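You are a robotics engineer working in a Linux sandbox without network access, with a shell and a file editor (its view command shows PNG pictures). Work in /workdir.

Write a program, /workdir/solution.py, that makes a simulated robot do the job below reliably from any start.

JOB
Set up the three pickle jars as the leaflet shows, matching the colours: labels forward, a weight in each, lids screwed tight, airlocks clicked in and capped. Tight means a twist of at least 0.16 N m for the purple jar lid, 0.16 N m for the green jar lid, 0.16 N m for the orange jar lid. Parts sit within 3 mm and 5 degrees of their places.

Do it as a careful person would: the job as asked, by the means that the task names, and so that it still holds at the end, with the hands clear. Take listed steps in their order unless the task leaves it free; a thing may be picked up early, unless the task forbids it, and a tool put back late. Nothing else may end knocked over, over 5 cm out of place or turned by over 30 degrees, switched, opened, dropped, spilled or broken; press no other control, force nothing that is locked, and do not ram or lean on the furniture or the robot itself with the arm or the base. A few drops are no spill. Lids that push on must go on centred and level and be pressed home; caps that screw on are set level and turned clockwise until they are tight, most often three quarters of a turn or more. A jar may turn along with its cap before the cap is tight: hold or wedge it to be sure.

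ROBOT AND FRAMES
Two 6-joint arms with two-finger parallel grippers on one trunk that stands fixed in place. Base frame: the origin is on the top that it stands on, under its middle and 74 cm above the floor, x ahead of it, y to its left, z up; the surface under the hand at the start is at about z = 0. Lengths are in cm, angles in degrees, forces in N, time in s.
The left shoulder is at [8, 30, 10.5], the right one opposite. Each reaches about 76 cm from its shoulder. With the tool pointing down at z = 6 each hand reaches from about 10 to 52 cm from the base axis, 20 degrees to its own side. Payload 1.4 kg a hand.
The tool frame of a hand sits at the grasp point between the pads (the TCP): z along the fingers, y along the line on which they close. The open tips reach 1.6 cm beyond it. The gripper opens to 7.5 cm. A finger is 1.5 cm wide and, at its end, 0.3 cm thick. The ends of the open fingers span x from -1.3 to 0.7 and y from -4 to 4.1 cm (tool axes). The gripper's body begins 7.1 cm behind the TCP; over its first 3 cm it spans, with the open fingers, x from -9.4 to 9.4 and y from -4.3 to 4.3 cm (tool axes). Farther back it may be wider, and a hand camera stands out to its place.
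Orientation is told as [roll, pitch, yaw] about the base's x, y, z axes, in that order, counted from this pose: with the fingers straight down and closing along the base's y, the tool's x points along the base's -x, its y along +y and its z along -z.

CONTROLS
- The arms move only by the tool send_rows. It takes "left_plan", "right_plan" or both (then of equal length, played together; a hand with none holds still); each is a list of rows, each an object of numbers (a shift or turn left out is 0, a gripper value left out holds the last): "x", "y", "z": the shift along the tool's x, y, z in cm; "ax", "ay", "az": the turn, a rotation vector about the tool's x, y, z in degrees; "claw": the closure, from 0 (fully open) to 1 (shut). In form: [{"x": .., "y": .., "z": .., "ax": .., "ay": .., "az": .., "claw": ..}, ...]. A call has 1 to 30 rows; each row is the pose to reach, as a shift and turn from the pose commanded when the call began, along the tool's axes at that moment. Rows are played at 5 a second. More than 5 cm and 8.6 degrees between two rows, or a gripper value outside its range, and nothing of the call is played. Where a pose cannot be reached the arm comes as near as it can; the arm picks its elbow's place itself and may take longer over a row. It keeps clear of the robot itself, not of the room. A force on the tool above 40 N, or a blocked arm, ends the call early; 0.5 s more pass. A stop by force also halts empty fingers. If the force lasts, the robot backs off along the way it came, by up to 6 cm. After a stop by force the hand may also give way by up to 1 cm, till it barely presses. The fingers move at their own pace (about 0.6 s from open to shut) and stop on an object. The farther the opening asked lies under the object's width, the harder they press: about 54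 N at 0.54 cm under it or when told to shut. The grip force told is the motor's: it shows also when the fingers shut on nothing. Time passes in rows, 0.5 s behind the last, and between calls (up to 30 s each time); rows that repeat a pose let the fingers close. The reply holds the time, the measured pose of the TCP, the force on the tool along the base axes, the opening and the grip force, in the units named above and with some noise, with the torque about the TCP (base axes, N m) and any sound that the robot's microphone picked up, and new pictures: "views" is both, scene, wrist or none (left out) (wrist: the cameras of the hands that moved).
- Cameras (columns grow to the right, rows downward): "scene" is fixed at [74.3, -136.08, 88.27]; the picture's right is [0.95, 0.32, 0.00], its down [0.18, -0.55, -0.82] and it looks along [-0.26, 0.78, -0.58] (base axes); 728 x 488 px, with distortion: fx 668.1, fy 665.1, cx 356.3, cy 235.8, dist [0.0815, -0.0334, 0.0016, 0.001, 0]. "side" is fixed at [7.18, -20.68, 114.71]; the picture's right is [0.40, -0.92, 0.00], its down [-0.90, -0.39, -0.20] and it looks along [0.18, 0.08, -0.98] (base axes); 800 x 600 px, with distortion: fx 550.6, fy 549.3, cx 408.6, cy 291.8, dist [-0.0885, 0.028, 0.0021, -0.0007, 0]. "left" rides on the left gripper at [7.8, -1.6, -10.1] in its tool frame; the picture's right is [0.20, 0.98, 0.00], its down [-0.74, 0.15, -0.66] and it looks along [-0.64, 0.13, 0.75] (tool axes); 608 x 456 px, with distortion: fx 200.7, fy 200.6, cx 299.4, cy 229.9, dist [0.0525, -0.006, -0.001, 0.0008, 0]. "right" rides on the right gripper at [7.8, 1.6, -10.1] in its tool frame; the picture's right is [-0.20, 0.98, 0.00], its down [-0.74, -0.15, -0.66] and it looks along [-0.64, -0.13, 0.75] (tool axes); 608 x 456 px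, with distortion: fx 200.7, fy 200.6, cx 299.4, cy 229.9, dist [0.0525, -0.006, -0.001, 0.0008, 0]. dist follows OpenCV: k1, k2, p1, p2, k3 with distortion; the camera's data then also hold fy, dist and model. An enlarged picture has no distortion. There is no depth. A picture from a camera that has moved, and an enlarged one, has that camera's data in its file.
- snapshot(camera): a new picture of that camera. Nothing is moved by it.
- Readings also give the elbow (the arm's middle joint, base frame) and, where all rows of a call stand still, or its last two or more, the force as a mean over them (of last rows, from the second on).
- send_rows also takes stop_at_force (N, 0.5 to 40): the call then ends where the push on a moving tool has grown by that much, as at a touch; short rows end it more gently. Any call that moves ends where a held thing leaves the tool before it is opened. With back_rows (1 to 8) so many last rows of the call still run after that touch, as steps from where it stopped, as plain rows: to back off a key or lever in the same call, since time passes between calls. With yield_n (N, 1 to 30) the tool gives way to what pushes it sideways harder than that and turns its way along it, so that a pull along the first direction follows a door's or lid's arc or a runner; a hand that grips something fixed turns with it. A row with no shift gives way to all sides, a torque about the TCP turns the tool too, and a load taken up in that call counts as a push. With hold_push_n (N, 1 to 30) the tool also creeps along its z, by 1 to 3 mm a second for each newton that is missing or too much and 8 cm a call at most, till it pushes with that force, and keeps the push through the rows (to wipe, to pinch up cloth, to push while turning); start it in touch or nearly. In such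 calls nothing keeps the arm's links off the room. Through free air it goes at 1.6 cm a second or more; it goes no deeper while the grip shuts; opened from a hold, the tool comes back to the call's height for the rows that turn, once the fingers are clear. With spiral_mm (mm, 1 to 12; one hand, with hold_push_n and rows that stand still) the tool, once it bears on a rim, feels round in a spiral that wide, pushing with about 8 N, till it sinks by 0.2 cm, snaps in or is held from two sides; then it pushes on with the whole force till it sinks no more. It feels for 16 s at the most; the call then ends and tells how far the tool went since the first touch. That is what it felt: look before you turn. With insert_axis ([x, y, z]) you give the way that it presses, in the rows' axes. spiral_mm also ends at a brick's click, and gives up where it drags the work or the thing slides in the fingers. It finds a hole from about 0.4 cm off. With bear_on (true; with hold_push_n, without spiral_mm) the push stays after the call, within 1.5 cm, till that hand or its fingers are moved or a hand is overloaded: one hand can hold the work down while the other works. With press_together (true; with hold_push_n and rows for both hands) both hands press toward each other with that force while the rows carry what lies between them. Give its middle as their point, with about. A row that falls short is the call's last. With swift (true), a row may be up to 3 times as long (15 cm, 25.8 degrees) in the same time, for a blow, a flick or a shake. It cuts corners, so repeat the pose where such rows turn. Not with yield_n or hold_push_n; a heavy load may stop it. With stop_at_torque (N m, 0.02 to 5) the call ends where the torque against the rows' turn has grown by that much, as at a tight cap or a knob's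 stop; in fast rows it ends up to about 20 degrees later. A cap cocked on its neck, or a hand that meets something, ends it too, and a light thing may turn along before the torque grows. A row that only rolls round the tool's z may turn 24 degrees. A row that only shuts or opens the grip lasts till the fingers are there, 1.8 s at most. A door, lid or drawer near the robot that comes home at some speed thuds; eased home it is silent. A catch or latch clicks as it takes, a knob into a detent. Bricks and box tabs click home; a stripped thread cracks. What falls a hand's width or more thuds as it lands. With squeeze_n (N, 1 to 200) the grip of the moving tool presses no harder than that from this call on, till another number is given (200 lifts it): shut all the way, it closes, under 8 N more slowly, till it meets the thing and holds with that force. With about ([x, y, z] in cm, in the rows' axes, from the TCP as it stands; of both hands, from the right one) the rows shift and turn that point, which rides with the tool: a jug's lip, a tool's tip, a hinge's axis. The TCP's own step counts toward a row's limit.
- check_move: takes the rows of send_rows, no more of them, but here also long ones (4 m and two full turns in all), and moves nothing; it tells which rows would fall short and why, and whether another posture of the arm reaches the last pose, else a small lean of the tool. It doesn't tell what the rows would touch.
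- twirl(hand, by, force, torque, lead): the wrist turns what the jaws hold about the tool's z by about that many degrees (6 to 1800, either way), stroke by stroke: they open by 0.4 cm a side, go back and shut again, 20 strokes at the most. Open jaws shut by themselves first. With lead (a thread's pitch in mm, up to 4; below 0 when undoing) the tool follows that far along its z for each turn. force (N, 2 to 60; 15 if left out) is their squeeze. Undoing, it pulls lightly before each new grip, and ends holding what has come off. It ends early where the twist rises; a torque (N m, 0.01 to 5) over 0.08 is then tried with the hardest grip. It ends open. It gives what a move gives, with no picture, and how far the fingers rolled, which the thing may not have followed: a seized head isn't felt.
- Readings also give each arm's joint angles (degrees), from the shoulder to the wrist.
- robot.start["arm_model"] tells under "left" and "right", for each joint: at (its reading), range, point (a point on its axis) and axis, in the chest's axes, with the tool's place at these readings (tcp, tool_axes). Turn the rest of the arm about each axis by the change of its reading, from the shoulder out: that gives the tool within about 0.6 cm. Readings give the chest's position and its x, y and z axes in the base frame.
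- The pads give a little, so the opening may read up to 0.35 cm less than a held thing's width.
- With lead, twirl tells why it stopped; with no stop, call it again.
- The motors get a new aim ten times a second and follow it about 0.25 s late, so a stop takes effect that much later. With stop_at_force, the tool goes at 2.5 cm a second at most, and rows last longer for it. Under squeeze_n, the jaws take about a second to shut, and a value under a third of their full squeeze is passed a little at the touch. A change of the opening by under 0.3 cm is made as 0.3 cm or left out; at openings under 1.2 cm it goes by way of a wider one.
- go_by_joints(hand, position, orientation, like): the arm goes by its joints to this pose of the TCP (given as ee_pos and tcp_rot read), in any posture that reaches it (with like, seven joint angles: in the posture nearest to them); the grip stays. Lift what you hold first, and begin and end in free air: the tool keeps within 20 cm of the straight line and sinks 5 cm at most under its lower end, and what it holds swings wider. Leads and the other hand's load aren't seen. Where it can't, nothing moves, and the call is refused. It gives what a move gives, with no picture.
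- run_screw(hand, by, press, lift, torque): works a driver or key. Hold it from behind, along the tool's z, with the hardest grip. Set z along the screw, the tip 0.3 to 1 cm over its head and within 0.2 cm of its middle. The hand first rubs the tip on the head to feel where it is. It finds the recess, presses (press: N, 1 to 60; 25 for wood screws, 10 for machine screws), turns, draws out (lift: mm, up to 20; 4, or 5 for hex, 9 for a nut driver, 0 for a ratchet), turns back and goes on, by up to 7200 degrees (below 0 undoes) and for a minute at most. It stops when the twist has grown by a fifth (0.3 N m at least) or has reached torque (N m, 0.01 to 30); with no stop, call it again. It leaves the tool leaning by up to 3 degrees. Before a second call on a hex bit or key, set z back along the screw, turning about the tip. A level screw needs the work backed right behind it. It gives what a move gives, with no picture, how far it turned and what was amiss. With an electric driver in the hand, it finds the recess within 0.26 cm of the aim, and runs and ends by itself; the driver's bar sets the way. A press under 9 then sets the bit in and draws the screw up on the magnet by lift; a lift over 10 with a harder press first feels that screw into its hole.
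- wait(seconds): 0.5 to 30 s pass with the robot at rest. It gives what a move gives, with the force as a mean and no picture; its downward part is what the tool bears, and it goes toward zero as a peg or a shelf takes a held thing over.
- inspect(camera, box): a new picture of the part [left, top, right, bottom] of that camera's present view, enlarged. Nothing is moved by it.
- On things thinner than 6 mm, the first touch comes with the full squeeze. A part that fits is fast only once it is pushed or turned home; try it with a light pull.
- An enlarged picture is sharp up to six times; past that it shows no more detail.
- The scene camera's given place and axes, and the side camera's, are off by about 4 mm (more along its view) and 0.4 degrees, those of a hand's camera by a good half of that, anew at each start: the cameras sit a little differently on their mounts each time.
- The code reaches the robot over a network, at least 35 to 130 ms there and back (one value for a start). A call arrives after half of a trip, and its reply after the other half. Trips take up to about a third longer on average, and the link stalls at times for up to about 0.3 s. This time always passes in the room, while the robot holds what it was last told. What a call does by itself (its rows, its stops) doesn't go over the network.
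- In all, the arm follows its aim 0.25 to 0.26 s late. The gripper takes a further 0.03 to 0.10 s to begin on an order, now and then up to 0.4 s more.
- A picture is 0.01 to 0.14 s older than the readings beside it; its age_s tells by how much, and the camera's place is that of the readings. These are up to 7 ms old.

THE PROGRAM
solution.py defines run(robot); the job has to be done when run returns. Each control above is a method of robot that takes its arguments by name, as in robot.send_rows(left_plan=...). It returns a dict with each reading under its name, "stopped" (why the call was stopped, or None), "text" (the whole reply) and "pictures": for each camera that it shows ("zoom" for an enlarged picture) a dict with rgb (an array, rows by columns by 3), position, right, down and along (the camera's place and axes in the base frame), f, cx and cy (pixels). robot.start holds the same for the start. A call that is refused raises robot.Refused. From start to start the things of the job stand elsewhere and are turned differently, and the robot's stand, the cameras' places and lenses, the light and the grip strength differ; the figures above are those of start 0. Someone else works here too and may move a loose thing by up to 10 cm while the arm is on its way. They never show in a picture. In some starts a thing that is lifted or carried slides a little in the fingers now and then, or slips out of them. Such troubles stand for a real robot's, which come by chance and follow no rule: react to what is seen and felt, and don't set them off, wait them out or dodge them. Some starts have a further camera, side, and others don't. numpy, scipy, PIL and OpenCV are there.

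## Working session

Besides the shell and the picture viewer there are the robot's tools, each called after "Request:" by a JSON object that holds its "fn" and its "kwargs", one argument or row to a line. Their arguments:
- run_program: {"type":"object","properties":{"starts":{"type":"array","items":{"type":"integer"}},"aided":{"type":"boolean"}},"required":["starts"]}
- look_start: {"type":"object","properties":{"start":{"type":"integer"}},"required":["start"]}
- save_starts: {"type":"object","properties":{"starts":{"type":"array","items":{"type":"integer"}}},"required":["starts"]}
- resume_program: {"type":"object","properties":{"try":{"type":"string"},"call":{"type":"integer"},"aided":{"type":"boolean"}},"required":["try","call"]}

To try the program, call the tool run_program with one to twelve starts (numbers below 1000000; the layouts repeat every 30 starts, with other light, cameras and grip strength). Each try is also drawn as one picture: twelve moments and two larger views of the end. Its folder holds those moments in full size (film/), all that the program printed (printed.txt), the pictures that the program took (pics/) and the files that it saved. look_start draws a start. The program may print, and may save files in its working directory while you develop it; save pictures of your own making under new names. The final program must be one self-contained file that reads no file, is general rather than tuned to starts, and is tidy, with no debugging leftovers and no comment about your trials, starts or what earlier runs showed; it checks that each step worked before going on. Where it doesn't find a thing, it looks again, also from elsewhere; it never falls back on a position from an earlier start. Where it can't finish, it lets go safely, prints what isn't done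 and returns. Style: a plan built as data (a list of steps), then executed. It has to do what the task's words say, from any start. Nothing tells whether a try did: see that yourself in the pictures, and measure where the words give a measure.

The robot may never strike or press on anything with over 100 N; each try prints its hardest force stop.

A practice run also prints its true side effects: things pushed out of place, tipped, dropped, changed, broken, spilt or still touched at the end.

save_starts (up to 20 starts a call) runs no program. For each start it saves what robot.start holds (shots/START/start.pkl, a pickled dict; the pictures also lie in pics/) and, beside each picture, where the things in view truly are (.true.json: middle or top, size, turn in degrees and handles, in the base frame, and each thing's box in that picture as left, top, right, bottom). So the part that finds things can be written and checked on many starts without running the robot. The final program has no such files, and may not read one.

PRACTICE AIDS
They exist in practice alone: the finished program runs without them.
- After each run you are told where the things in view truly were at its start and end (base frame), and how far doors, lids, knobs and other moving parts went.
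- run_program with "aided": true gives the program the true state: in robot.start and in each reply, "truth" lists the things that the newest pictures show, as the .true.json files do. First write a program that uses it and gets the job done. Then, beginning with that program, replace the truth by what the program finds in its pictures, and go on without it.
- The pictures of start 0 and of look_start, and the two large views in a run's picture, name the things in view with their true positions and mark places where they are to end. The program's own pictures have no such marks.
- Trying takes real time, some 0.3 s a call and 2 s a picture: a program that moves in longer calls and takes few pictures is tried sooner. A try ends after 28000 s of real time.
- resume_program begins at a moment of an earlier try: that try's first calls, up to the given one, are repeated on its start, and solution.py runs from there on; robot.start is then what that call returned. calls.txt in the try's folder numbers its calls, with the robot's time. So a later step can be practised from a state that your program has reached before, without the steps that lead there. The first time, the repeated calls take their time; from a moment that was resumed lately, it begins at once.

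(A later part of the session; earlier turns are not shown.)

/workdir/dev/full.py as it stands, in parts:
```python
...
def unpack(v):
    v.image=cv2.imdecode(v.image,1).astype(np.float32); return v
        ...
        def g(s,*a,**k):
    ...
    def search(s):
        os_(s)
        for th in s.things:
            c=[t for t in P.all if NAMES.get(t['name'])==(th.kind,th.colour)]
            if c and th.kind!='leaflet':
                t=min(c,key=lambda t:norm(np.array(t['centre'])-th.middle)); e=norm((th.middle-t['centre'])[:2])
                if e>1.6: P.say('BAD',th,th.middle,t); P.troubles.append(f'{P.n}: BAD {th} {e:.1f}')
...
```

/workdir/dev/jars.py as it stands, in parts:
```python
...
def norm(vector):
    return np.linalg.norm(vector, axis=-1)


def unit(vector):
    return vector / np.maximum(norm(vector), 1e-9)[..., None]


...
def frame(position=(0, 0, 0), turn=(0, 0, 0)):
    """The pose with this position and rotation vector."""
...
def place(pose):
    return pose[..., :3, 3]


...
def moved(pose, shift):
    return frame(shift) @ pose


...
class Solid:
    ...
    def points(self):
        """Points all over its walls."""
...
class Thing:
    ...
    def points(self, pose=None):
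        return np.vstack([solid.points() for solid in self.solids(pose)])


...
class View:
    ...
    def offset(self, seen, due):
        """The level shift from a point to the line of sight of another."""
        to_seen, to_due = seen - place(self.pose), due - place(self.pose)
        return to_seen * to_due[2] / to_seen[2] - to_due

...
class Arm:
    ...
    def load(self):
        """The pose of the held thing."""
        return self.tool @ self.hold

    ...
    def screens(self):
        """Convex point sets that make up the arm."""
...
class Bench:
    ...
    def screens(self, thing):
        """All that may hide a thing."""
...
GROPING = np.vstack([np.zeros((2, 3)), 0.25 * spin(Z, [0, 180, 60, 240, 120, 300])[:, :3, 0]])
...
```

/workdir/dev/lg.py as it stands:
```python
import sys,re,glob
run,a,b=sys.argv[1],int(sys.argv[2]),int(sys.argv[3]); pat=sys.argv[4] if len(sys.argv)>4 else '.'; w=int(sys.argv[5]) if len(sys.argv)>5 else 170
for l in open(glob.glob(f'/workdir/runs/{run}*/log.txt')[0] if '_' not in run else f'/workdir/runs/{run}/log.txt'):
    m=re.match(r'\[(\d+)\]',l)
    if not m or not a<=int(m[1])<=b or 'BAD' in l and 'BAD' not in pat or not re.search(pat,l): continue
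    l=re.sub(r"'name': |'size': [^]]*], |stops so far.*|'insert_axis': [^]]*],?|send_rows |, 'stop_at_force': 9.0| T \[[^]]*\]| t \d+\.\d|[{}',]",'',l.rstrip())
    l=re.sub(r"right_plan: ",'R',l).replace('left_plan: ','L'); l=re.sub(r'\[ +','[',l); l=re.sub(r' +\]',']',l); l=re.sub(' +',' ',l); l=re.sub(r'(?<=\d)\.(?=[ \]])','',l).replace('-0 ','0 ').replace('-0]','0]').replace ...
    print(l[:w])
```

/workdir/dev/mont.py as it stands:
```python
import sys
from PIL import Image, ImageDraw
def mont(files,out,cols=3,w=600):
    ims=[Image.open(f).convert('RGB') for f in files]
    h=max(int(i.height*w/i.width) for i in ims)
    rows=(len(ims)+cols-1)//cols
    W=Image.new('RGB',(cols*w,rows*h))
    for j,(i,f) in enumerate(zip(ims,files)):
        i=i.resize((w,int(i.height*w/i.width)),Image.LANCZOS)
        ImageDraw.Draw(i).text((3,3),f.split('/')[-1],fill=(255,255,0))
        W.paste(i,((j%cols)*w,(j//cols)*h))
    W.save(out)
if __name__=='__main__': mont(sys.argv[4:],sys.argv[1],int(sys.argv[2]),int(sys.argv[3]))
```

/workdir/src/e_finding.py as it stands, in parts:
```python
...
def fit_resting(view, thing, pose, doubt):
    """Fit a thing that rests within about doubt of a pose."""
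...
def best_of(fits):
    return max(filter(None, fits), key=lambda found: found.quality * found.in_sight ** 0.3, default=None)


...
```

```bash
cd /workdir/dev; python lg.py 040_start68 606 662 '' 215 | grep -v identify | cut -c1-215; python lg.py 040_start68 662 1150 '==|!!|~|BAD|SINK' 150 | head -120
```

```text
[606] == pick purple lid@[20.18 21.2 1.2] Move(left cost 3.7 final to [32.03 -5.19 10.7] tilts [20.01 20])
[607] R8 pos [26.67 -38.07 22.3] F [-0.3 0.5 -1.8] w 2.3 0.0
[608] L2 pos [27.08 37.59 21.64] F [0.2 -0.31 0.22] w 7.5 0.1
[609] L18 pos [19.94 21.78 6.3] F [1.7 0.2 2.5] w 7.5 0.0
[610] m purple lid ok q 0.69 vis 1.00 moved [-0.1 0.2 -0.2 0 0 0] at [20.36 21.29 0.99] lean 0.0 err [-0.04 -0.21 -0.21] tilt 0 yaw -166.0 -100 left
[611] L1 pos [20.12 22.02 6.09] F [-0.6 -0.4 -0.2] w 7.5 0.0
[612] m purple lid ok q 0.66 vis 1.00 moved [-0.1 0.1 -0.2 0 0 0] at [20.43 21.37 1.01] lean 0.0 err [0.03 -0.13 -0.19] tilt 0 yaw -166.0 -100 left
[613] L8 pos [20.33 22.15 2.63] F [1.3 -0.5 0.5] w 7.5 0.0
[614] L2 pos [20.26 22.05 2.13] F [-0.1 1.2 0.8] w 7.5 0.0
[615] L5 squeeze_n: 40 pos [20.19 22.04 2.05] F [-0.35 0.13 0.67] w 5.73 33.2
[616] L4 pos [20.3 22.08 4.98] F [-0.8 0.1 -1.4] w 5.73 33.2
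[617] held purple lid ok q 0.62 vis 0.90 moved [0.1 -0.1 0 0 -0.2 -0.1] at [20.41 21.36 3.94] lean 0.3 err [0.01 -0.14 -0.16] tilt 0 yaw -165.0 -100 left
[618] L22 pos [31.83 -4.39 14.44] F [1.9 -1.9 1.0] w 5.73 33.0
[619] held purple lid ok q 0.61 vis 0.90 moved [0 -0.1 0 -0.1 0.2 0.2] at [31.88 -5.06 13.37] lean 0.7 err [-0.02 -0.16 -0.13] tilt 0 yaw -116.0 -50 left
[620] sight_rack rack ok q 0.51 vis 0.42 moved [0 0.4 0 0.5 0 0.2] at [32.37 -15.16 1.24] lean 0.5 left
[621] L3 pos [32.2 -4.52 13.15] F [2.4 -2.8 0.4] w 5.73 32.5
[622] held purple lid ok q 0.62 vis 0.91 moved [0 -0.1 0 0 0 0] at [32.33 -5.16 12.13] lean 0.2 err [0.13 -0.06 -0.07] tilt 1 yaw -116.0 -50 left
[623] sight_rack rack ok q 0.58 vis 0.38 moved [-0.1 0.4 0 0.4 0 0.3] at [32.45 -15.08 1.25] lean 0.4 left
[624] held purple lid ok q 0.62 vis 0.91 moved [0 0 0 -0.1 0.1 0] at [32.34 -5.13 12.13] lean 0.3 err [0.14 -0.03 -0.07] tilt 1 yaw -116.0 -50 left
[625] L1 pos [32.24 -4.47 12.81] F [2.2 -3.0 0.9] w 5.73 32.8
[626] L1 pos [32.19 -4.51 12.79] F [-0.1 0.0 -0.8] w 5.73 32.9
[627] L3 squeeze_n: 6.0 pos [32.25 -4.48 12.8] F [-0.58 0.67 -1.09] w 5.77 8.3
[628] L2 pos [32.18 -4.54 12.43] F [1.3 -0.3 1.5] w 5.77 8.3
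[629] L1 pos [32.33 -4.46 12.31] F [1.8 -1.7 5.5] w 5.77 8.2
[630] L6 hold_push_n: 3 pos [32.33 -4.55 12.16] F [-0.55 0.87 2.6] w 5.77 9.0
[630] SINK purple lid True [0.09 -0.03 0.29]
[631] L3 squeeze_n: 1 pos [32.32 -4.59 12.14] F [0.29 0.34 3.59] w 5.8 5.0
[632] L2 pos [32.33 -4.54 11.99] F [-0.52 1.07 0.07] w 7.38 0.0
[633] L4 pos [32.36 -4.62 15.98] F [-2.2 3.9 -0.9] w 7.38 0.0
[634] m purple lid NO q 0.08 vis 1.00 moved [-0.6 -0.8 -0.1 -1 -1.1 0] at [31.4 -4.53 10.68] lean 1.5 err [-0.8 0.57 -1.52] tilt 1 yaw -116.0 -91 left
[636] L5 pos [29.73 -1.51 17.47] F [1.4 -2.7 0.4] w 7.38 0.1
[637] m purple lid NO q 0.09 vis 1.00 moved [-1.5 1.4 0 -0.3 -0.8 0] at [33.61 -3.61 10.78] lean 0.8 err [1.41 1.49 -1.42] tilt 1 yaw -116.0 -91 left
[639] L10 pos [28.27 -4.35 17.65] F [-1.0 3.6 -2.3] w 7.38 0.0
[640] m purple lid NO q 0.06 vis 1.00 moved [1 0.1 -0.2 0.4 0 0] at [32.34 -6.08 10.58] lean 0.4 err [0.14 -0.98 -1.62] tilt 1 yaw -116.0 -91 left
[642] L20 pos [32.59 -0.58 17.52] F [-3.6 1.5 -2.9] w 7.38 0.1
[643] m purple lid NO q 0.02 vis 1.00 moved [0.5 -0.4 -0.2 -0.6 -0.9 0] at [31.86 -5.61 10.65] lean 1.1 err [-0.34 -0.51 -1.55] tilt 1 yaw -116.0 -91 left
[644] == lose purple lid@[32.21 -5.12 10.8]
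[644] !! lose the purple lid is no longer where it was
[644] !! put_in the purple lid is no longer where it was
[644] !! screw_lid the purple lid is no longer where it was
[644] == recover
[645] wait seconds: 0.5 pos [26.66 -38.1 22.36] F [0.07 0.06 -0.04] w 2.3 0.1
[646] wait seconds: 0.5 pos [26.66 -38.1 22.36] F [0.01 0.24 0.16] w 2.3 0.0
[646] == search
[655] L20 pos [27.25 37.63 21.64] F [0.5 0.8 0.3] w 7.38 0.1
[656] R16 pos [40.65 -10.95 14.89] F [-3.4 -1.2 -0.8] w 2.3 0.0
[657] R1 pos [41.17 -10.96 14.94] F [-3.6 -1.5 -1.6] w 2.3 0.1
[658] == set_upright
[661] m cap NO q 0.00 vis 0.00 moved [0 0 0 0 0 0] at [14.56 -28.77 0.8] lean 0.1 err [0.16 -0.27 0] tilt 0 yaw -170.0 0 side
[662] m cap ok q 0.89 vis 0.93 moved [0 0 0 0 0 0] at [14.54 -28.77 0.79] lean 0.1 err [0.14 -0.27 -0.01] tilt 0 yaw -170.0 0 scene
[662] == pick purple lid@[45.45 -9.92 1.2] Move(right cost 6.9 via to [32 16 2.4] tilts [28.95 29])
[662] == pick purple lid@[45.45 -9.92 1.2] Move(right cost 6.9 via to [32 16 2.4] tilts [28.95 29])
[673] ~ jar of cabbage [31.9 -5.1 5.5] -> [31.9 -4.9 5.5] yaw -90.0 -90.0 tilt 0
[673] ~ pickle weight [32.0 -5.0 8.4] -> [31.6 -4.7 8.4] yaw 153.0 147.0 tilt 0
[673] == put_down right arr(1 4 4)
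[682] ~ purple jar lid [31.4 15.7 4.3] -> [31.7 15.9 1.2] yaw 177.0 177.0 tilt 180
[684] == pick purple lid@[31.98 16 1.2] Move(left cost 1.5 final to [46.96 0.6 2.95] tilts [36.61 53])
[689] == pick purple lid@[31.44 15.41 1.2] Move(left cost 1.5 final to [36.6 9.04 2.95] tilts [47.75 41])
[695] == pick purple lid@[32 15.74 1.2] Move(left cost 1.5 final to [46.96 0.6 2.95] tilts [36.79 53])
[699] == pick purple lid@[31.46 15.49 1.2] Move(left cost 1.5 final to [36.6 9.04 2.95] tilts [48.12 41])
[703] == pick purple lid@[31.93 15.65 1.2] Move(left cost 1.5 final to [46.96 0.6 2.95] tilts [36.81 53])
[707] == pick purple lid@[31.44 15.53 1.2] Move(left cost 1.5 final to [36.6 9.04 2.95] tilts [47.48 41])
[711] == pick purple lid@[31.88 15.64 1.2] Move(left cost 1.5 final to [46.96 0.6 2.95] tilts [36.77 53])
[715] == pick purple lid@[31.5 15.51 1.2] Move(left cost 1.4 final to [36.6 9.04 2.95] tilts [47.32 41])
[719] == pick purple lid@[31.91 15.66 1.2] Move(left cost 1.5 final to [46.96 0.6 2.95] tilts [36.86 53])
[730] == put_down left arr(1 4 4)
[738] ~ purple jar lid [47.6 0.0 6.5] -> [48.1 0.5 2.9] yaw 59.0 60.0 tilt 90
[740] == pick purple lid@[48.33 0.31 2.95] Move(right cost 4.1 via to [27.4 10.96 2.95] tilts [26.83 13])
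[752] == put_down right arr(1 4 4)
[760] ~ purple jar lid [27.6 12.0 5.7] -> [29.0 14.1 1.2] yaw 153.0 -144.0 tilt 180
[760] == lose purple lid@[28 12 2.95]
[760] !! lose the purple lid is no longer where it was
[760] !! put_down the purple lid is no longer where it was
[760] !! set_upright the purple lid is no longer where it was
[760] == recover
[763] == search
[772] == set_upright
[774] == pick purple lid@[28.96 14 1.21] Move(left cost 1.3 final to [28.6 17.04 2.95] tilts [48.64 41])
[780] == pick purple lid@[29.29 13.88 1.21] Move(left cost 1.3 final to [28.6 17.04 2.95] tilts [48.92 41])
[784] == pick purple lid@[29.29 13.88 1.21] Move(left cost 1.3 final to [28.6 17.04 2.95] tilts [48.92 41])
[788] == pick purple lid@[29.29 13.87 1.21] Move(left cost 1.3 final to [30.96 12.6 2.95] tilts [36.94 53])
[792] == pick purple lid@[28.77 13.73 1.21] Move(left cost 1.1 final to [28.6 17.04 2.95] tilts [47.87 41])
[798] == pick purple lid@[29.33 13.86 1.21] Move(left cost 1.3 final to [30.96 12.6 2.95] tilts [36.83 53])
[805] == pick purple lid@[28.72 13.63 1.21] Move(left cost 1.0 final to [28.6 17.04 2.95] tilts [47.34 41])
[811] == pick purple lid@[29.34 13.85 1.21] Move(left cost 1.3 final to [30.96 12.6 2.95] tilts [36.89 53])
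[815] == pick purple lid@[28.81 13.77 1.21] Move(left cost 1.1 final to [28.6 17.04 2.95] tilts [47.8 41])
[821] == pick purple lid@[29.35 13.9 1.21] Move(left cost 1.3 final to [30.96 12.6 2.95] tilts [36.8 53])
[825] == pick purple lid@[28.77 13.73 1.21] Move(left cost 1.1 final to [28.6 17.04 2.95] tilts [47.75 41])
[829] == pick purple lid@[29.21 13.79 1.21] Move(left cost 1.3 final to [28.6 17.04 2.95] tilts [48.95 41])
[833] == pick purple lid@[29.25 13.82 1.21] Move(left cost 1.3 final to [30.96 12.6 2.95] tilts [36.9 53])
[837] == pick purple lid@[28.78 13.72 1.21] Move(left cost 1.2 final to [28.6 17.04 2.95] tilts [47.82 41])
[846] == put_down left arr(1 4 4)
[854] ~ purple jar lid [28.2 16.6 5.8] -> [27.8 16.5 2.9] yaw -31.0 -29.0 tilt 90
[856] == pick purple lid@[27.65 15.99 2.95] Move(left cost 0.6 final to [31.73 16.16 0.76] tilts [29.63 44])
[867] == put_down left arr(1 4 4)
[875] ~ purple jar lid [31.6 16.3 5.3] -> [32.3 16.2 1.2] yaw 107.0 108.0 tilt 0
[875] == screw_lid purple
[875] == put_in lid purple
[877] == pick purple lid@[32.45 15.98 1.2] Move(left cost 3.2 final to [32.21 -5.12 10.7] tilts [19.96 20])
[904] SINK purple lid True [0.04 0.05 0.29]
[908] ~ jar of cabbage [31.9 -4.9 5.5] -> [32.0 -5.0 5.5] yaw -90.0 -89.0 tilt 0
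[908] ~ pickle weight [31.6 -4.7 8.4] -> [32.3 -4.9 8.4] yaw 147.0 147.0 tilt 0
[908] ~ purple jar lid [32.3 -5.1 12.4] -> [32.0 -5.0 10.8] yaw 87.0 93.0 tilt 0
[910] == turn_lid purple lid@[32.32 -5.08 10.8] 1
[964] ~ pickle weight [32.3 -4.9 8.4] -> [32.2 -4.9 8.4] yaw 147.0 147.0 tilt 0
[964] ~ purple jar lid [32.0 -5.0 10.8] -> [32.0 -5.0 10.0] yaw 93.0 93.0 tilt 0
[965] == screw_lid green
[965] == put_in lid green
[969] == pick green lid@[53.17 9.62 1.2] Move(left cost 4.1 final to [32.17 -15.08 10.7] tilts [30 30])
[996] SINK green lid True [0.04 -0.08 -0.18]
[1000] ~ green jar lid [31.9 -14.9 12.0] -> [32.0 -15.0 10.8] yaw -125.0 -125.0 tilt 0
[1000] == turn_lid green lid@[32.2 -15.06 10.8] 1
[1054] ~ green jar lid [32.0 -15.0 10.8] -> [32.0 -15.0 10.0] yaw -125.0 -124.0 tilt 0
[1055] == screw_lid orange
[1055] == put_in lid orange
[1059] == pick orange lid@[20.31 4.2 1.2] Move(right cost 2.9 final to [32.04 -25.06 10.7] tilts [14.99 15])
[1082] SINK orange lid True [0.09 0.01 -0.16]
[1086] ~ jar of carrots [32.0 -25.1 5.5] -> [32.0 -25.0 5.5] yaw -90.0 -90.0 tilt 0
[1086] ~ pickle weight [32.0 -25.1 8.4] -> [32.1 -25.1 8.4] yaw -118.0 -118.0 tilt 0
[1086] ~ orange jar lid [31.9 -25.0 12.3] -> [32.0 -25.0 10.8] yaw -176.0 -176.0 tilt 0
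[1086] == turn_lid orange lid@[32.01 -25.09 10.8] 1
[1140] ~ pickle weight [32.1 -25.1 8.4] -> [32.1 -25.0 8.4] yaw -118.0 -117.0 tilt 0
[1140] ~ orange jar lid [32.0 -25.0 10.8] -> [32.0 -25.0 10.0] yaw -176.0 -175.0 tilt 0
[1141] == check_weight purple
[1146] == take_lid_off purple
[1146] == turn_lid purple lid@[32.32 -5.08 10] -1
```

```bash
cd /workdir/dev; grep -E '^\[(62[5-9]|63[0-4])\]' ../runs/040_start68/log.txt | cut -c1-330; python mont.py /tmp/m.png 3 520 ../runs/040_start68/fits/{0620_sight_rack_rack,0623_sight_rack_rack,0624_measure_held_lid,0634_measure_lid,0637_measure_lid,0640_measure_lid}.jpg; grep -h SINK ../runs/040_*/log.txt ../runs/038_*/log.txt | grep lid | awk '{print $5,$6,$7,$8,$9}' | tr '\n' ';'
```

```text
[625] send_rows {'left_plan': 1, 'stop_at_force': 9.0} t 943.2 pos [32.24, -4.47, 12.81] F [2.2, -3.0, 0.9] T [0.01, 0.05, -0.01] w 5.73 32.8
[626] send_rows {'left_plan': 1, 'stop_at_force': 9.0} t 944.1 pos [32.19, -4.51, 12.79] F [-0.1, 0.0, -0.8] T [-0.01, 0.03, 0.0] w 5.73 32.9
[627] send_rows {'left_plan': 3, 'squeeze_n': 6.0} t 945.3 pos [32.25, -4.48, 12.8] F [-0.58, 0.67, -1.09] T [0.0, 0.02, 0.02] w 5.77 8.3
[628] send_rows {'left_plan': 2, 'stop_at_force': 9.0} t 946.3 pos [32.18, -4.54, 12.43] F [1.3, -0.3, 1.5] T [0.02, 0.02, 0.02] w 5.77 8.3
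[629] send_rows {'left_plan': 1, 'stop_at_force': 9.0} t 947.1 pos [32.33, -4.46, 12.31] F [1.8, -1.7, 5.5] T [-0.01, 0.07, 0.01] w 5.77 8.2
[630] send_rows {'left_plan': 6, 'hold_push_n': 3, 'insert_axis': [0.33709525842308213, 0.013144981530659017, 0.9413787740379713]} t 948.9 pos [32.33, -4.55, 12.16] F [-0.55, 0.87, 2.6] T [-0.02, 0.11, -0.02] w 5.77 9.0
[630] SINK purple lid True [ 0.09 -0.03  0.29]
[631] send_rows {'left_plan': 3, 'squeeze_n': 1} t 950.7 pos [32.32, -4.59, 12.14] F [0.29, 0.34, 3.59] T [-0.02, 0.02, -0.01] w 5.8 5.0
[632] send_rows {'left_plan': 2} t 951.9 pos [32.33, -4.54, 11.99] F [-0.52, 1.07, 0.07] T [-0.03, 0.03, -0.01] w 7.38 0.0
[633] send_rows {'left_plan': 4} t 953.3 pos [32.36, -4.62, 15.98] F [-2.2, 3.9, -0.9] T [-0.03, 0.0, 0.02] w 7.38 0.0
[634]   measure purple lid NO q 0.08 vis 1.00  moved [-0.6 -0.8 -0.1 -1.  -1.1 -0. ] at [31.4  -4.53 10.68] lean 1.5 err [-0.8   0.57 -1.52] tilt 1 yaw -116.0 -91 left
True [ 0.03 -0.01 -0.09];True [ 0.05 0.03 -0.18];True [ 0. 0.03 -0.14];True [ 0.09 -0.03 0.29];True [0.04 0.05 0.29] ;True [ 0.04 -0.08 -0.18];True [ 0.09 0.01 -0.16];True [ 0.12 0.03 -0.14];True [-0.05 0.04 -0.13] ;True [ 0.01 0.05 -0.11];True [-0.02 0.02 -0.05] ;False [-0.09 -0.11 0.32] ;True [ 0.05 0.04 -0.14];True [-0.05 0.01 -0.02] ;True [0.01 0. 0.05] ;True [ 0.09 0. -0.1;True [ 0.06 0. -0.14];True [-0.13 -0.02 -0.1 ];True [ 0.06 -0.01 -0.11];True [-0.04 0.04 -0.07] ;True [ 0.06 0.05 -0.15];True [ 0.06 -0.06 -0.12];True [-0.09 0.05 -0.13] ;True [ 0.03 0.06 -0.22];True [-0.09 0.04 -0.13] ;True [-0.1 0.08 -0.13] ;True [-0.01 -0.05 -0.14] ;True [-0.02 -0.09 -0.08] ;True [0.41 0.12 0.16] ;True [ 0.02 -0. -0.11];True [ 0.08 -0.02 -0.14];True [-0.02 0.02 -0.12] ;
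```

View /tmp/m.png

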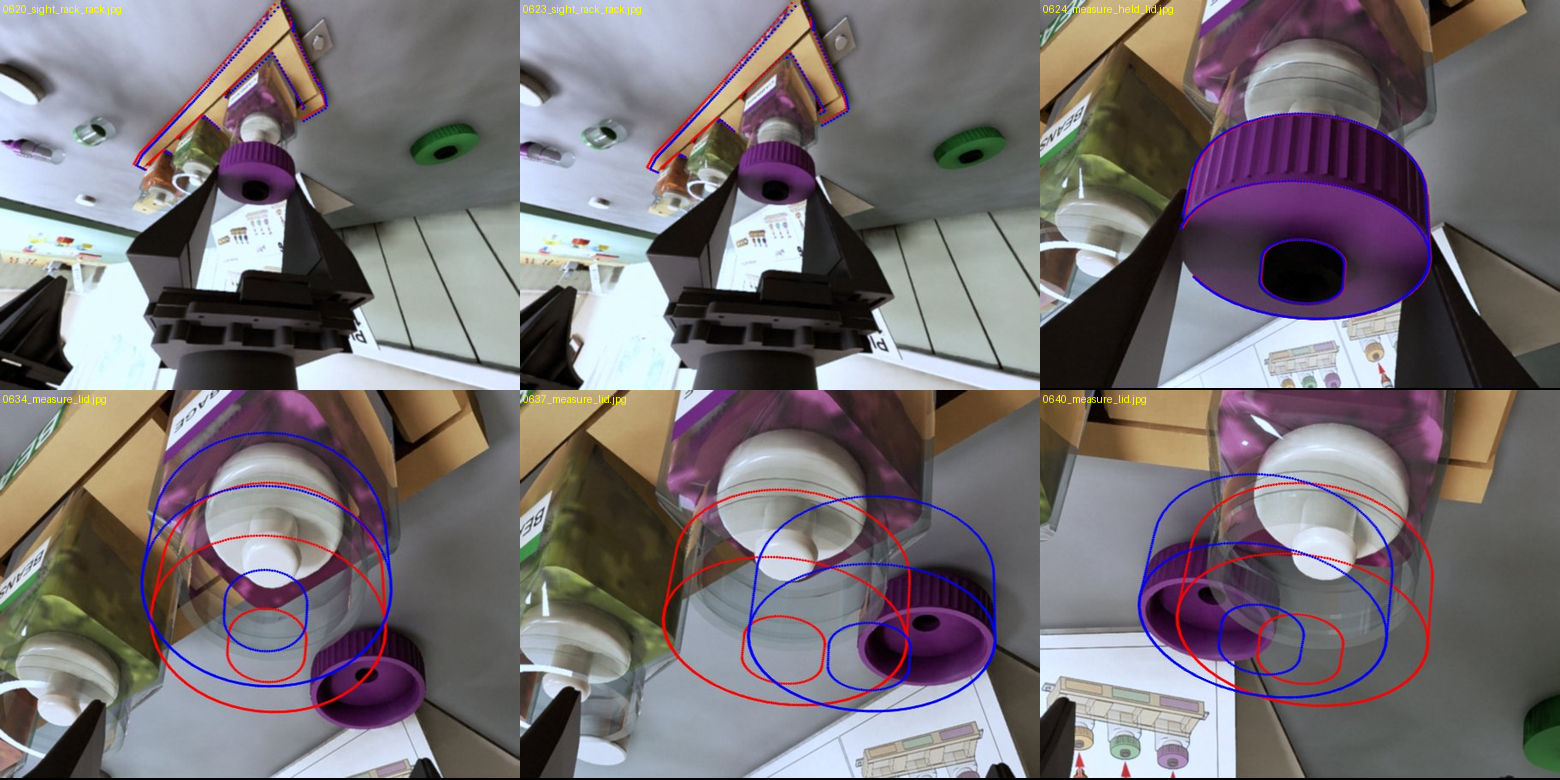

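```bash
cd /workdir/dev; cat > lidaim.py <<'EOF'
from full import *
import glob,re
from multiprocessing import Pool
JN={'purple':'jar of cabbage','green':'jar of beans','orange':'jar of carrots'}
def one(run):
    out=[]; log=open(run+'/log.txt').read().split('\n'); ev=[]
    for l in log:
        m=re.match(r'\[(\d+)\]\s+~ (jar of \w+|pickle weight) \[.*\] -> \[(.*?)\]',l)
        if m: ev.append((int(m[1]),m[2],np.array(eval(m[3]))))
    sinks=[int(re.match(r'\[(\d+)',l)[1]) for l in log if 'SINK' in l and ' lid ' in l]
    for f in sorted(glob.glob(run+'/fits/*_measure_held_lid.pkl')):
        n=int(os.path.basename(f)[:4]); v,lid,start,ft,t=pickle.load(open(f,'rb'))
        if not t or not 11.5<t['centre'][2]<14.2 or ft.quality<0.42: continue
        js=[p for k,nm,p in ev if k<=n and nm==JN[lid.colour]]
        if not js or norm((js[-1]-t['centre'])[:2])>1: continue
        ws=[p for k,nm,p in ev if k<=n and nm=='pickle weight' and norm((p-js[-1])[:2])<0.6]
        if not ws: continue
        unpack(v); v.screens.append(lid.points(ft.pose)); mid=place(ft.pose)+1.2*Z
        w=Thing('weight',None,frame([mid[0],mid[1],7.2]),lid.colour)
        d=best_of(fit_resting(v,w,moved(w.pose,s),0.25) for s in GROPING[1:])
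        ray=unit((mid-place(v.pose))*[1,1,0]); side=np.cross(Z,ray)
        e=(place(d.pose)+1.2*Z-ws[-1])-(mid-t['centre'])
        e2=v.offset(place(d.pose)+0.45*Z,place(w.pose)+0.45*Z)+place(w.pose)-ws[-1]-(mid-t['centre'])
        now=np.array(t['centre'])-js[-1]
        out.append((os.path.basename(run),n,t['centre'][2],d.quality,d.in_sight,e@ray,e@side,e[2],e2@ray,e2@side,now@ray,now@side))
    return out
if __name__=='__main__':
    runs=[r for r in sorted(glob.glob('/workdir/runs/0*')) if re.search(sys.argv[1],r) and os.path.exists(r+'/log.txt')]
    with Pool(2) as p: R=sum(p.map(one,runs),[])
    pickle.dump(R,open('/tmp/lidaim.pkl','wb'))
    A=np.array([r[2:] for r in R]); print(len(A))
    for nm,k in (('high',A[:,0]>12.8),('low',A[:,0]<=12.8)):
        a=A[k]; g=a[a[:,1]>0.5]
        print(nm,len(a),len(g),'q',np.percentile(a[:,1],[5,50]),'vis',np.percentile(a[:,2],[5,50]))
        for i,c in zip(range(3,10),'fit_along fit_side z ray_along ray_side now_along now_side'.split()): print('  ',c,'mean %.2f sd %.2f'%(g[:,i].mean(),g[:,i].std()),np.percentile(g[:,i],[1,10,90,99]))
EOF
OMP_NUM_THREADS=1 timeout 550 python lidaim.py '03[1568]_|040_'
```

```text
292
high 90 89 q [0.64 0.86] vis [0.38 0.52]
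   fit_along mean 0.06 sd 0.14 [-0.18 -0.06  0.23  0.53]
   fit_side mean 0.00 sd 0.06 [-0.13 -0.06  0.07  0.12]
   z mean 0.06 sd 0.13 [-0.08 -0.01  0.12  0.54]
   ray_along mean 0.01 sd 0.19 [-0.26 -0.16  0.33  0.52]
   ray_side mean 0.00 sd 0.06 [-0.13 -0.06  0.07  0.12]
   now_along mean -0.01 sd 0.20 [-0.33 -0.2   0.25  0.53]
   now_side mean 0.03 sd 0.17 [-0.37 -0.13  0.2   0.54]
low 202 200 q [0.7  0.89] vis [0.25 0.35]
   fit_along mean 0.07 sd 0.20 [-0.17 -0.07  0.28  0.86]
   fit_side mean 0.02 sd 0.06 [-0.11 -0.05  0.08  0.16]
   z mean 0.13 sd 0.25 [-0.11 -0.05  0.6   1.  ]
   ray_along mean 0.08 sd 0.31 [-0.41 -0.14  0.52  1.07]
   ray_side mean 0.02 sd 0.06 [-0.11 -0.05  0.08  0.16]
   now_along mean 0.04 sd 0.17 [-0.18 -0.11  0.24  0.58]
   now_side mean 0.05 sd 0.15 [-0.21 -0.1   0.27  0.41]
```

```bash
cd /workdir/dev; python - <<'EOF'
import pickle,numpy as np
np.set_printoptions(precision=2,suppress=True,linewidth=200)
R=pickle.load(open('/tmp/lidaim.pkl','rb'))
for r in R:
    if abs(r[5])>0.25: print(r[0],r[1],np.array(r[2:]))
A=np.array([r[2:] for r in R]); g=A[(A[:,1]>0.5)&(abs(A[:,5])<0.25)]
print(len(g),g[:,3:].mean(0),g[:,3:].std(0))
EOF
```

```text
031_start0 610 [12.2   0.76  0.29  0.62  0.02  0.16  0.61  0.02 -0.17 -0.15]
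031_start0 613 [12.2   0.81  0.31  0.77 -0.02  0.04  0.66 -0.02  0.05 -0.19]
031_start1 408 [12.1   0.72  0.32  0.43 -0.02  0.64  0.92 -0.02 -0.    0.1 ]
031_start25 573 [12.2   0.8   0.32  0.59 -0.01  0.22  0.65 -0.01  0.    0.  ]
031_start25 575 [12.2   0.77  0.32  0.59 -0.01  0.21  0.65 -0.01  0.    0.  ]
031_start8 755 [12.3   0.76  0.22  0.63 -0.15  1.    1.32 -0.15  0.    0.  ]
031_start8 757 [12.2   0.7   0.27  0.94 -0.22 -0.02  0.8  -0.21  0.    0.  ]
035_start11 905 [12.1   0.81  0.26  0.9   0.08 -0.15  0.78  0.08  0.09 -0.05]
035_start11 907 [12.1   0.83  0.26  0.86  0.07 -0.1   0.78  0.07  0.09 -0.05]
035_start12 502 [13.4   0.72  0.38  0.31  0.05  0.2   0.41  0.05 -0.09 -0.11]
035_start12 506 [12.2   0.78  0.25  0.34  0.09  0.32  0.53  0.09  0.    0.  ]
035_start12 508 [12.2   0.75  0.25  0.36  0.09  0.29  0.52  0.09  0.    0.  ]
035_start12 520 [12.    0.82  0.16  0.39  0.02  0.79  1.1   0.02 -0.09 -0.21]
035_start12 523 [12.1   0.72  0.26  0.5   0.16  0.1   0.53  0.16  0.01 -0.1 ]
035_start8 530 [12.9   0.57  0.57  0.63 -0.34  0.27  0.74 -0.35  0.74  0.52]
035_start8 828 [12.3   0.77  0.23  0.33 -0.1   0.8   0.87 -0.1  -0.   -0.1 ]
036_start77 461 [13.7   0.75  0.39  0.4   0.12  0.12  0.35  0.12 -0.01  0.1 ]
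036_start77 464 [12.1   0.7   0.24  0.41  0.08  0.14  0.48  0.08 -0.1  -0.01]
036_start77 466 [12.1   0.65  0.24  0.41  0.07  0.13  0.46  0.07 -0.1  -0.01]
036_start81 360 [13.5   0.77  0.39  0.42 -0.02  0.08  0.37 -0.02  0.1   0.02]
038_start73 545 [13.6   0.72  0.39  0.51  0.09  0.03  0.45  0.09 -0.1   0.01]
038_start73 548 [12.2   0.78  0.28  0.5   0.05  0.09  0.49  0.05  0.1  -0.01]
038_start73 553 [12.1   0.82  0.19  0.46 -0.06  0.74  1.07 -0.07  0.    0.  ]
038_start82 493 [13.3   0.74  0.38  0.35  0.06  0.1   0.33  0.06  0.11 -0.09]
038_start82 497 [12.2   0.8   0.25  0.27  0.05  0.33  0.46  0.04  0.    0.  ]
038_start82 502 [12.2   0.78  0.26  0.33  0.05  0.31  0.44  0.05  0.1   0.01]
038_start83 615 [13.5   0.54  0.57 -0.43  0.03  0.93  0.49  0.03 -0.13 -0.07]
038_start83 618 [12.5   0.74  0.62 -0.91  0.04  0.27 -1.37  0.04 -0.63 -0.01]
038_start86 512 [12.2   0.8   0.26  0.26  0.12  0.36  0.45  0.12  0.    0.  ]
038_start86 514 [12.2   0.82  0.25  0.26  0.13  0.39  0.48  0.13  0.    0.  ]
040_start66 506 [13.4   0.73  0.37  0.37  0.07  0.26  0.45  0.07 -0.01  0.1 ]
040_start87 505 [12.1   0.69  0.25  0.29  0.09  0.38  0.55  0.1  -0.13  0.06]
040_start87 507 [12.1   0.67  0.25  0.27  0.11  0.48  0.61  0.11 -0.13  0.06]
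040_start88 820 [13.6   0.61  0.42  0.29 -0.04  0.12  0.19 -0.03 -0.09  0.11]
249 [ 0.06  0.01  0.03 -0.02  0.01  0.03  0.05] [0.16 0.05 0.06 0.18 0.05 0.18 0.15]
```

```bash
cd /workdir/dev; sed -e "s|w=Thing('weight',None,frame(\[mid\[0\],mid\[1\],7.2\]),lid.colour)|w=Thing('jar',lid.colour,frame([mid[0],mid[1],0.8],YAW*Z),lid.colour); v.screens.append(Thing('weight',None,frame([mid[0],mid[1],7.2])).points()); ws=[js[-1]+3.9*Z]|" \
 -e "s|d=best_of(fit_resting(v,w,moved(w.pose,s),0.25) for s in GROPING\[1:\])|d=best_of(fit(v,w,moved(w.pose,s),freedom(w.pose,place(w.pose)+8*Z,np.eye(3),[0.25,0.25,0.1],[0.5,0.5,2])) for s in GROPING[1:]); d.pose=d.pose@frame(7.4*Z); w.pose=w.pose@frame(7.4*Z)|" \
 -e "s|    sinks=.*|    YAW=float(re.findall(r'~ jar of .* yaw \\\\S+ (\\\\S+) tilt',' \\\\n'.join(l for l in log if '5.5] yaw' in l) or '~ jar of x yaw 0 0 tilt')[-1])|" lidaim.py > lidaim2.py; grep -n "YAW" lidaim2.py; OMP_NUM_THREADS=1 timeout 550 python lidaim2.py '03[1568]_|040_'
```

```text
10:    YAW=float(re.findall(r'~ jar of .* yaw \S+ (\S+) tilt',' \n'.join(l for l in log if '5.5] yaw' in l) or '~ jar of x yaw 0 0 tilt')[-1])
19:        w=Thing('jar',lid.colour,frame([mid[0],mid[1],0.8],YAW*Z),lid.colour); v.screens.append(Thing('weight',None,frame([mid[0],mid[1],7.2])).points()); ws=[js[-1]+3.9*Z]
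292
high 90 87 q [0.51 0.63] vis [0.11 0.26]
   fit_along mean 0.09 sd 0.12 [-0.22 -0.05  0.21  0.26]
   fit_side mean -0.02 sd 0.06 [-0.11 -0.09  0.06  0.11]
   z mean -0.03 sd 0.10 [-0.19 -0.14  0.1   0.22]
   ray_along mean -0.06 sd 0.15 [-0.54 -0.24  0.12  0.22]
   ray_side mean -0.01 sd 0.06 [-0.11 -0.09  0.06  0.11]
   now_along mean -0.01 sd 0.19 [-0.33 -0.2   0.24  0.54]
   now_side mean 0.03 sd 0.16 [-0.37 -0.13  0.2   0.49]
low 202 202 q [0.54 0.67] vis [0.12 0.3 ]
   fit_along mean 0.10 sd 0.08 [-0.13  0.01  0.19  0.22]
   fit_side mean -0.02 sd 0.05 [-0.13 -0.09  0.05  0.09]
   z mean -0.06 sd 0.09 [-0.24 -0.16  0.07  0.19]
   ray_along mean -0.08 sd 0.13 [-0.39 -0.19  0.07  0.17]
   ray_side mean -0.02 sd 0.05 [-0.12 -0.08  0.05  0.09]
   now_along mean 0.04 sd 0.17 [-0.18 -0.11  0.24  0.58]
   now_side mean 0.05 sd 0.14 [-0.21 -0.1   0.27  0.41]
```

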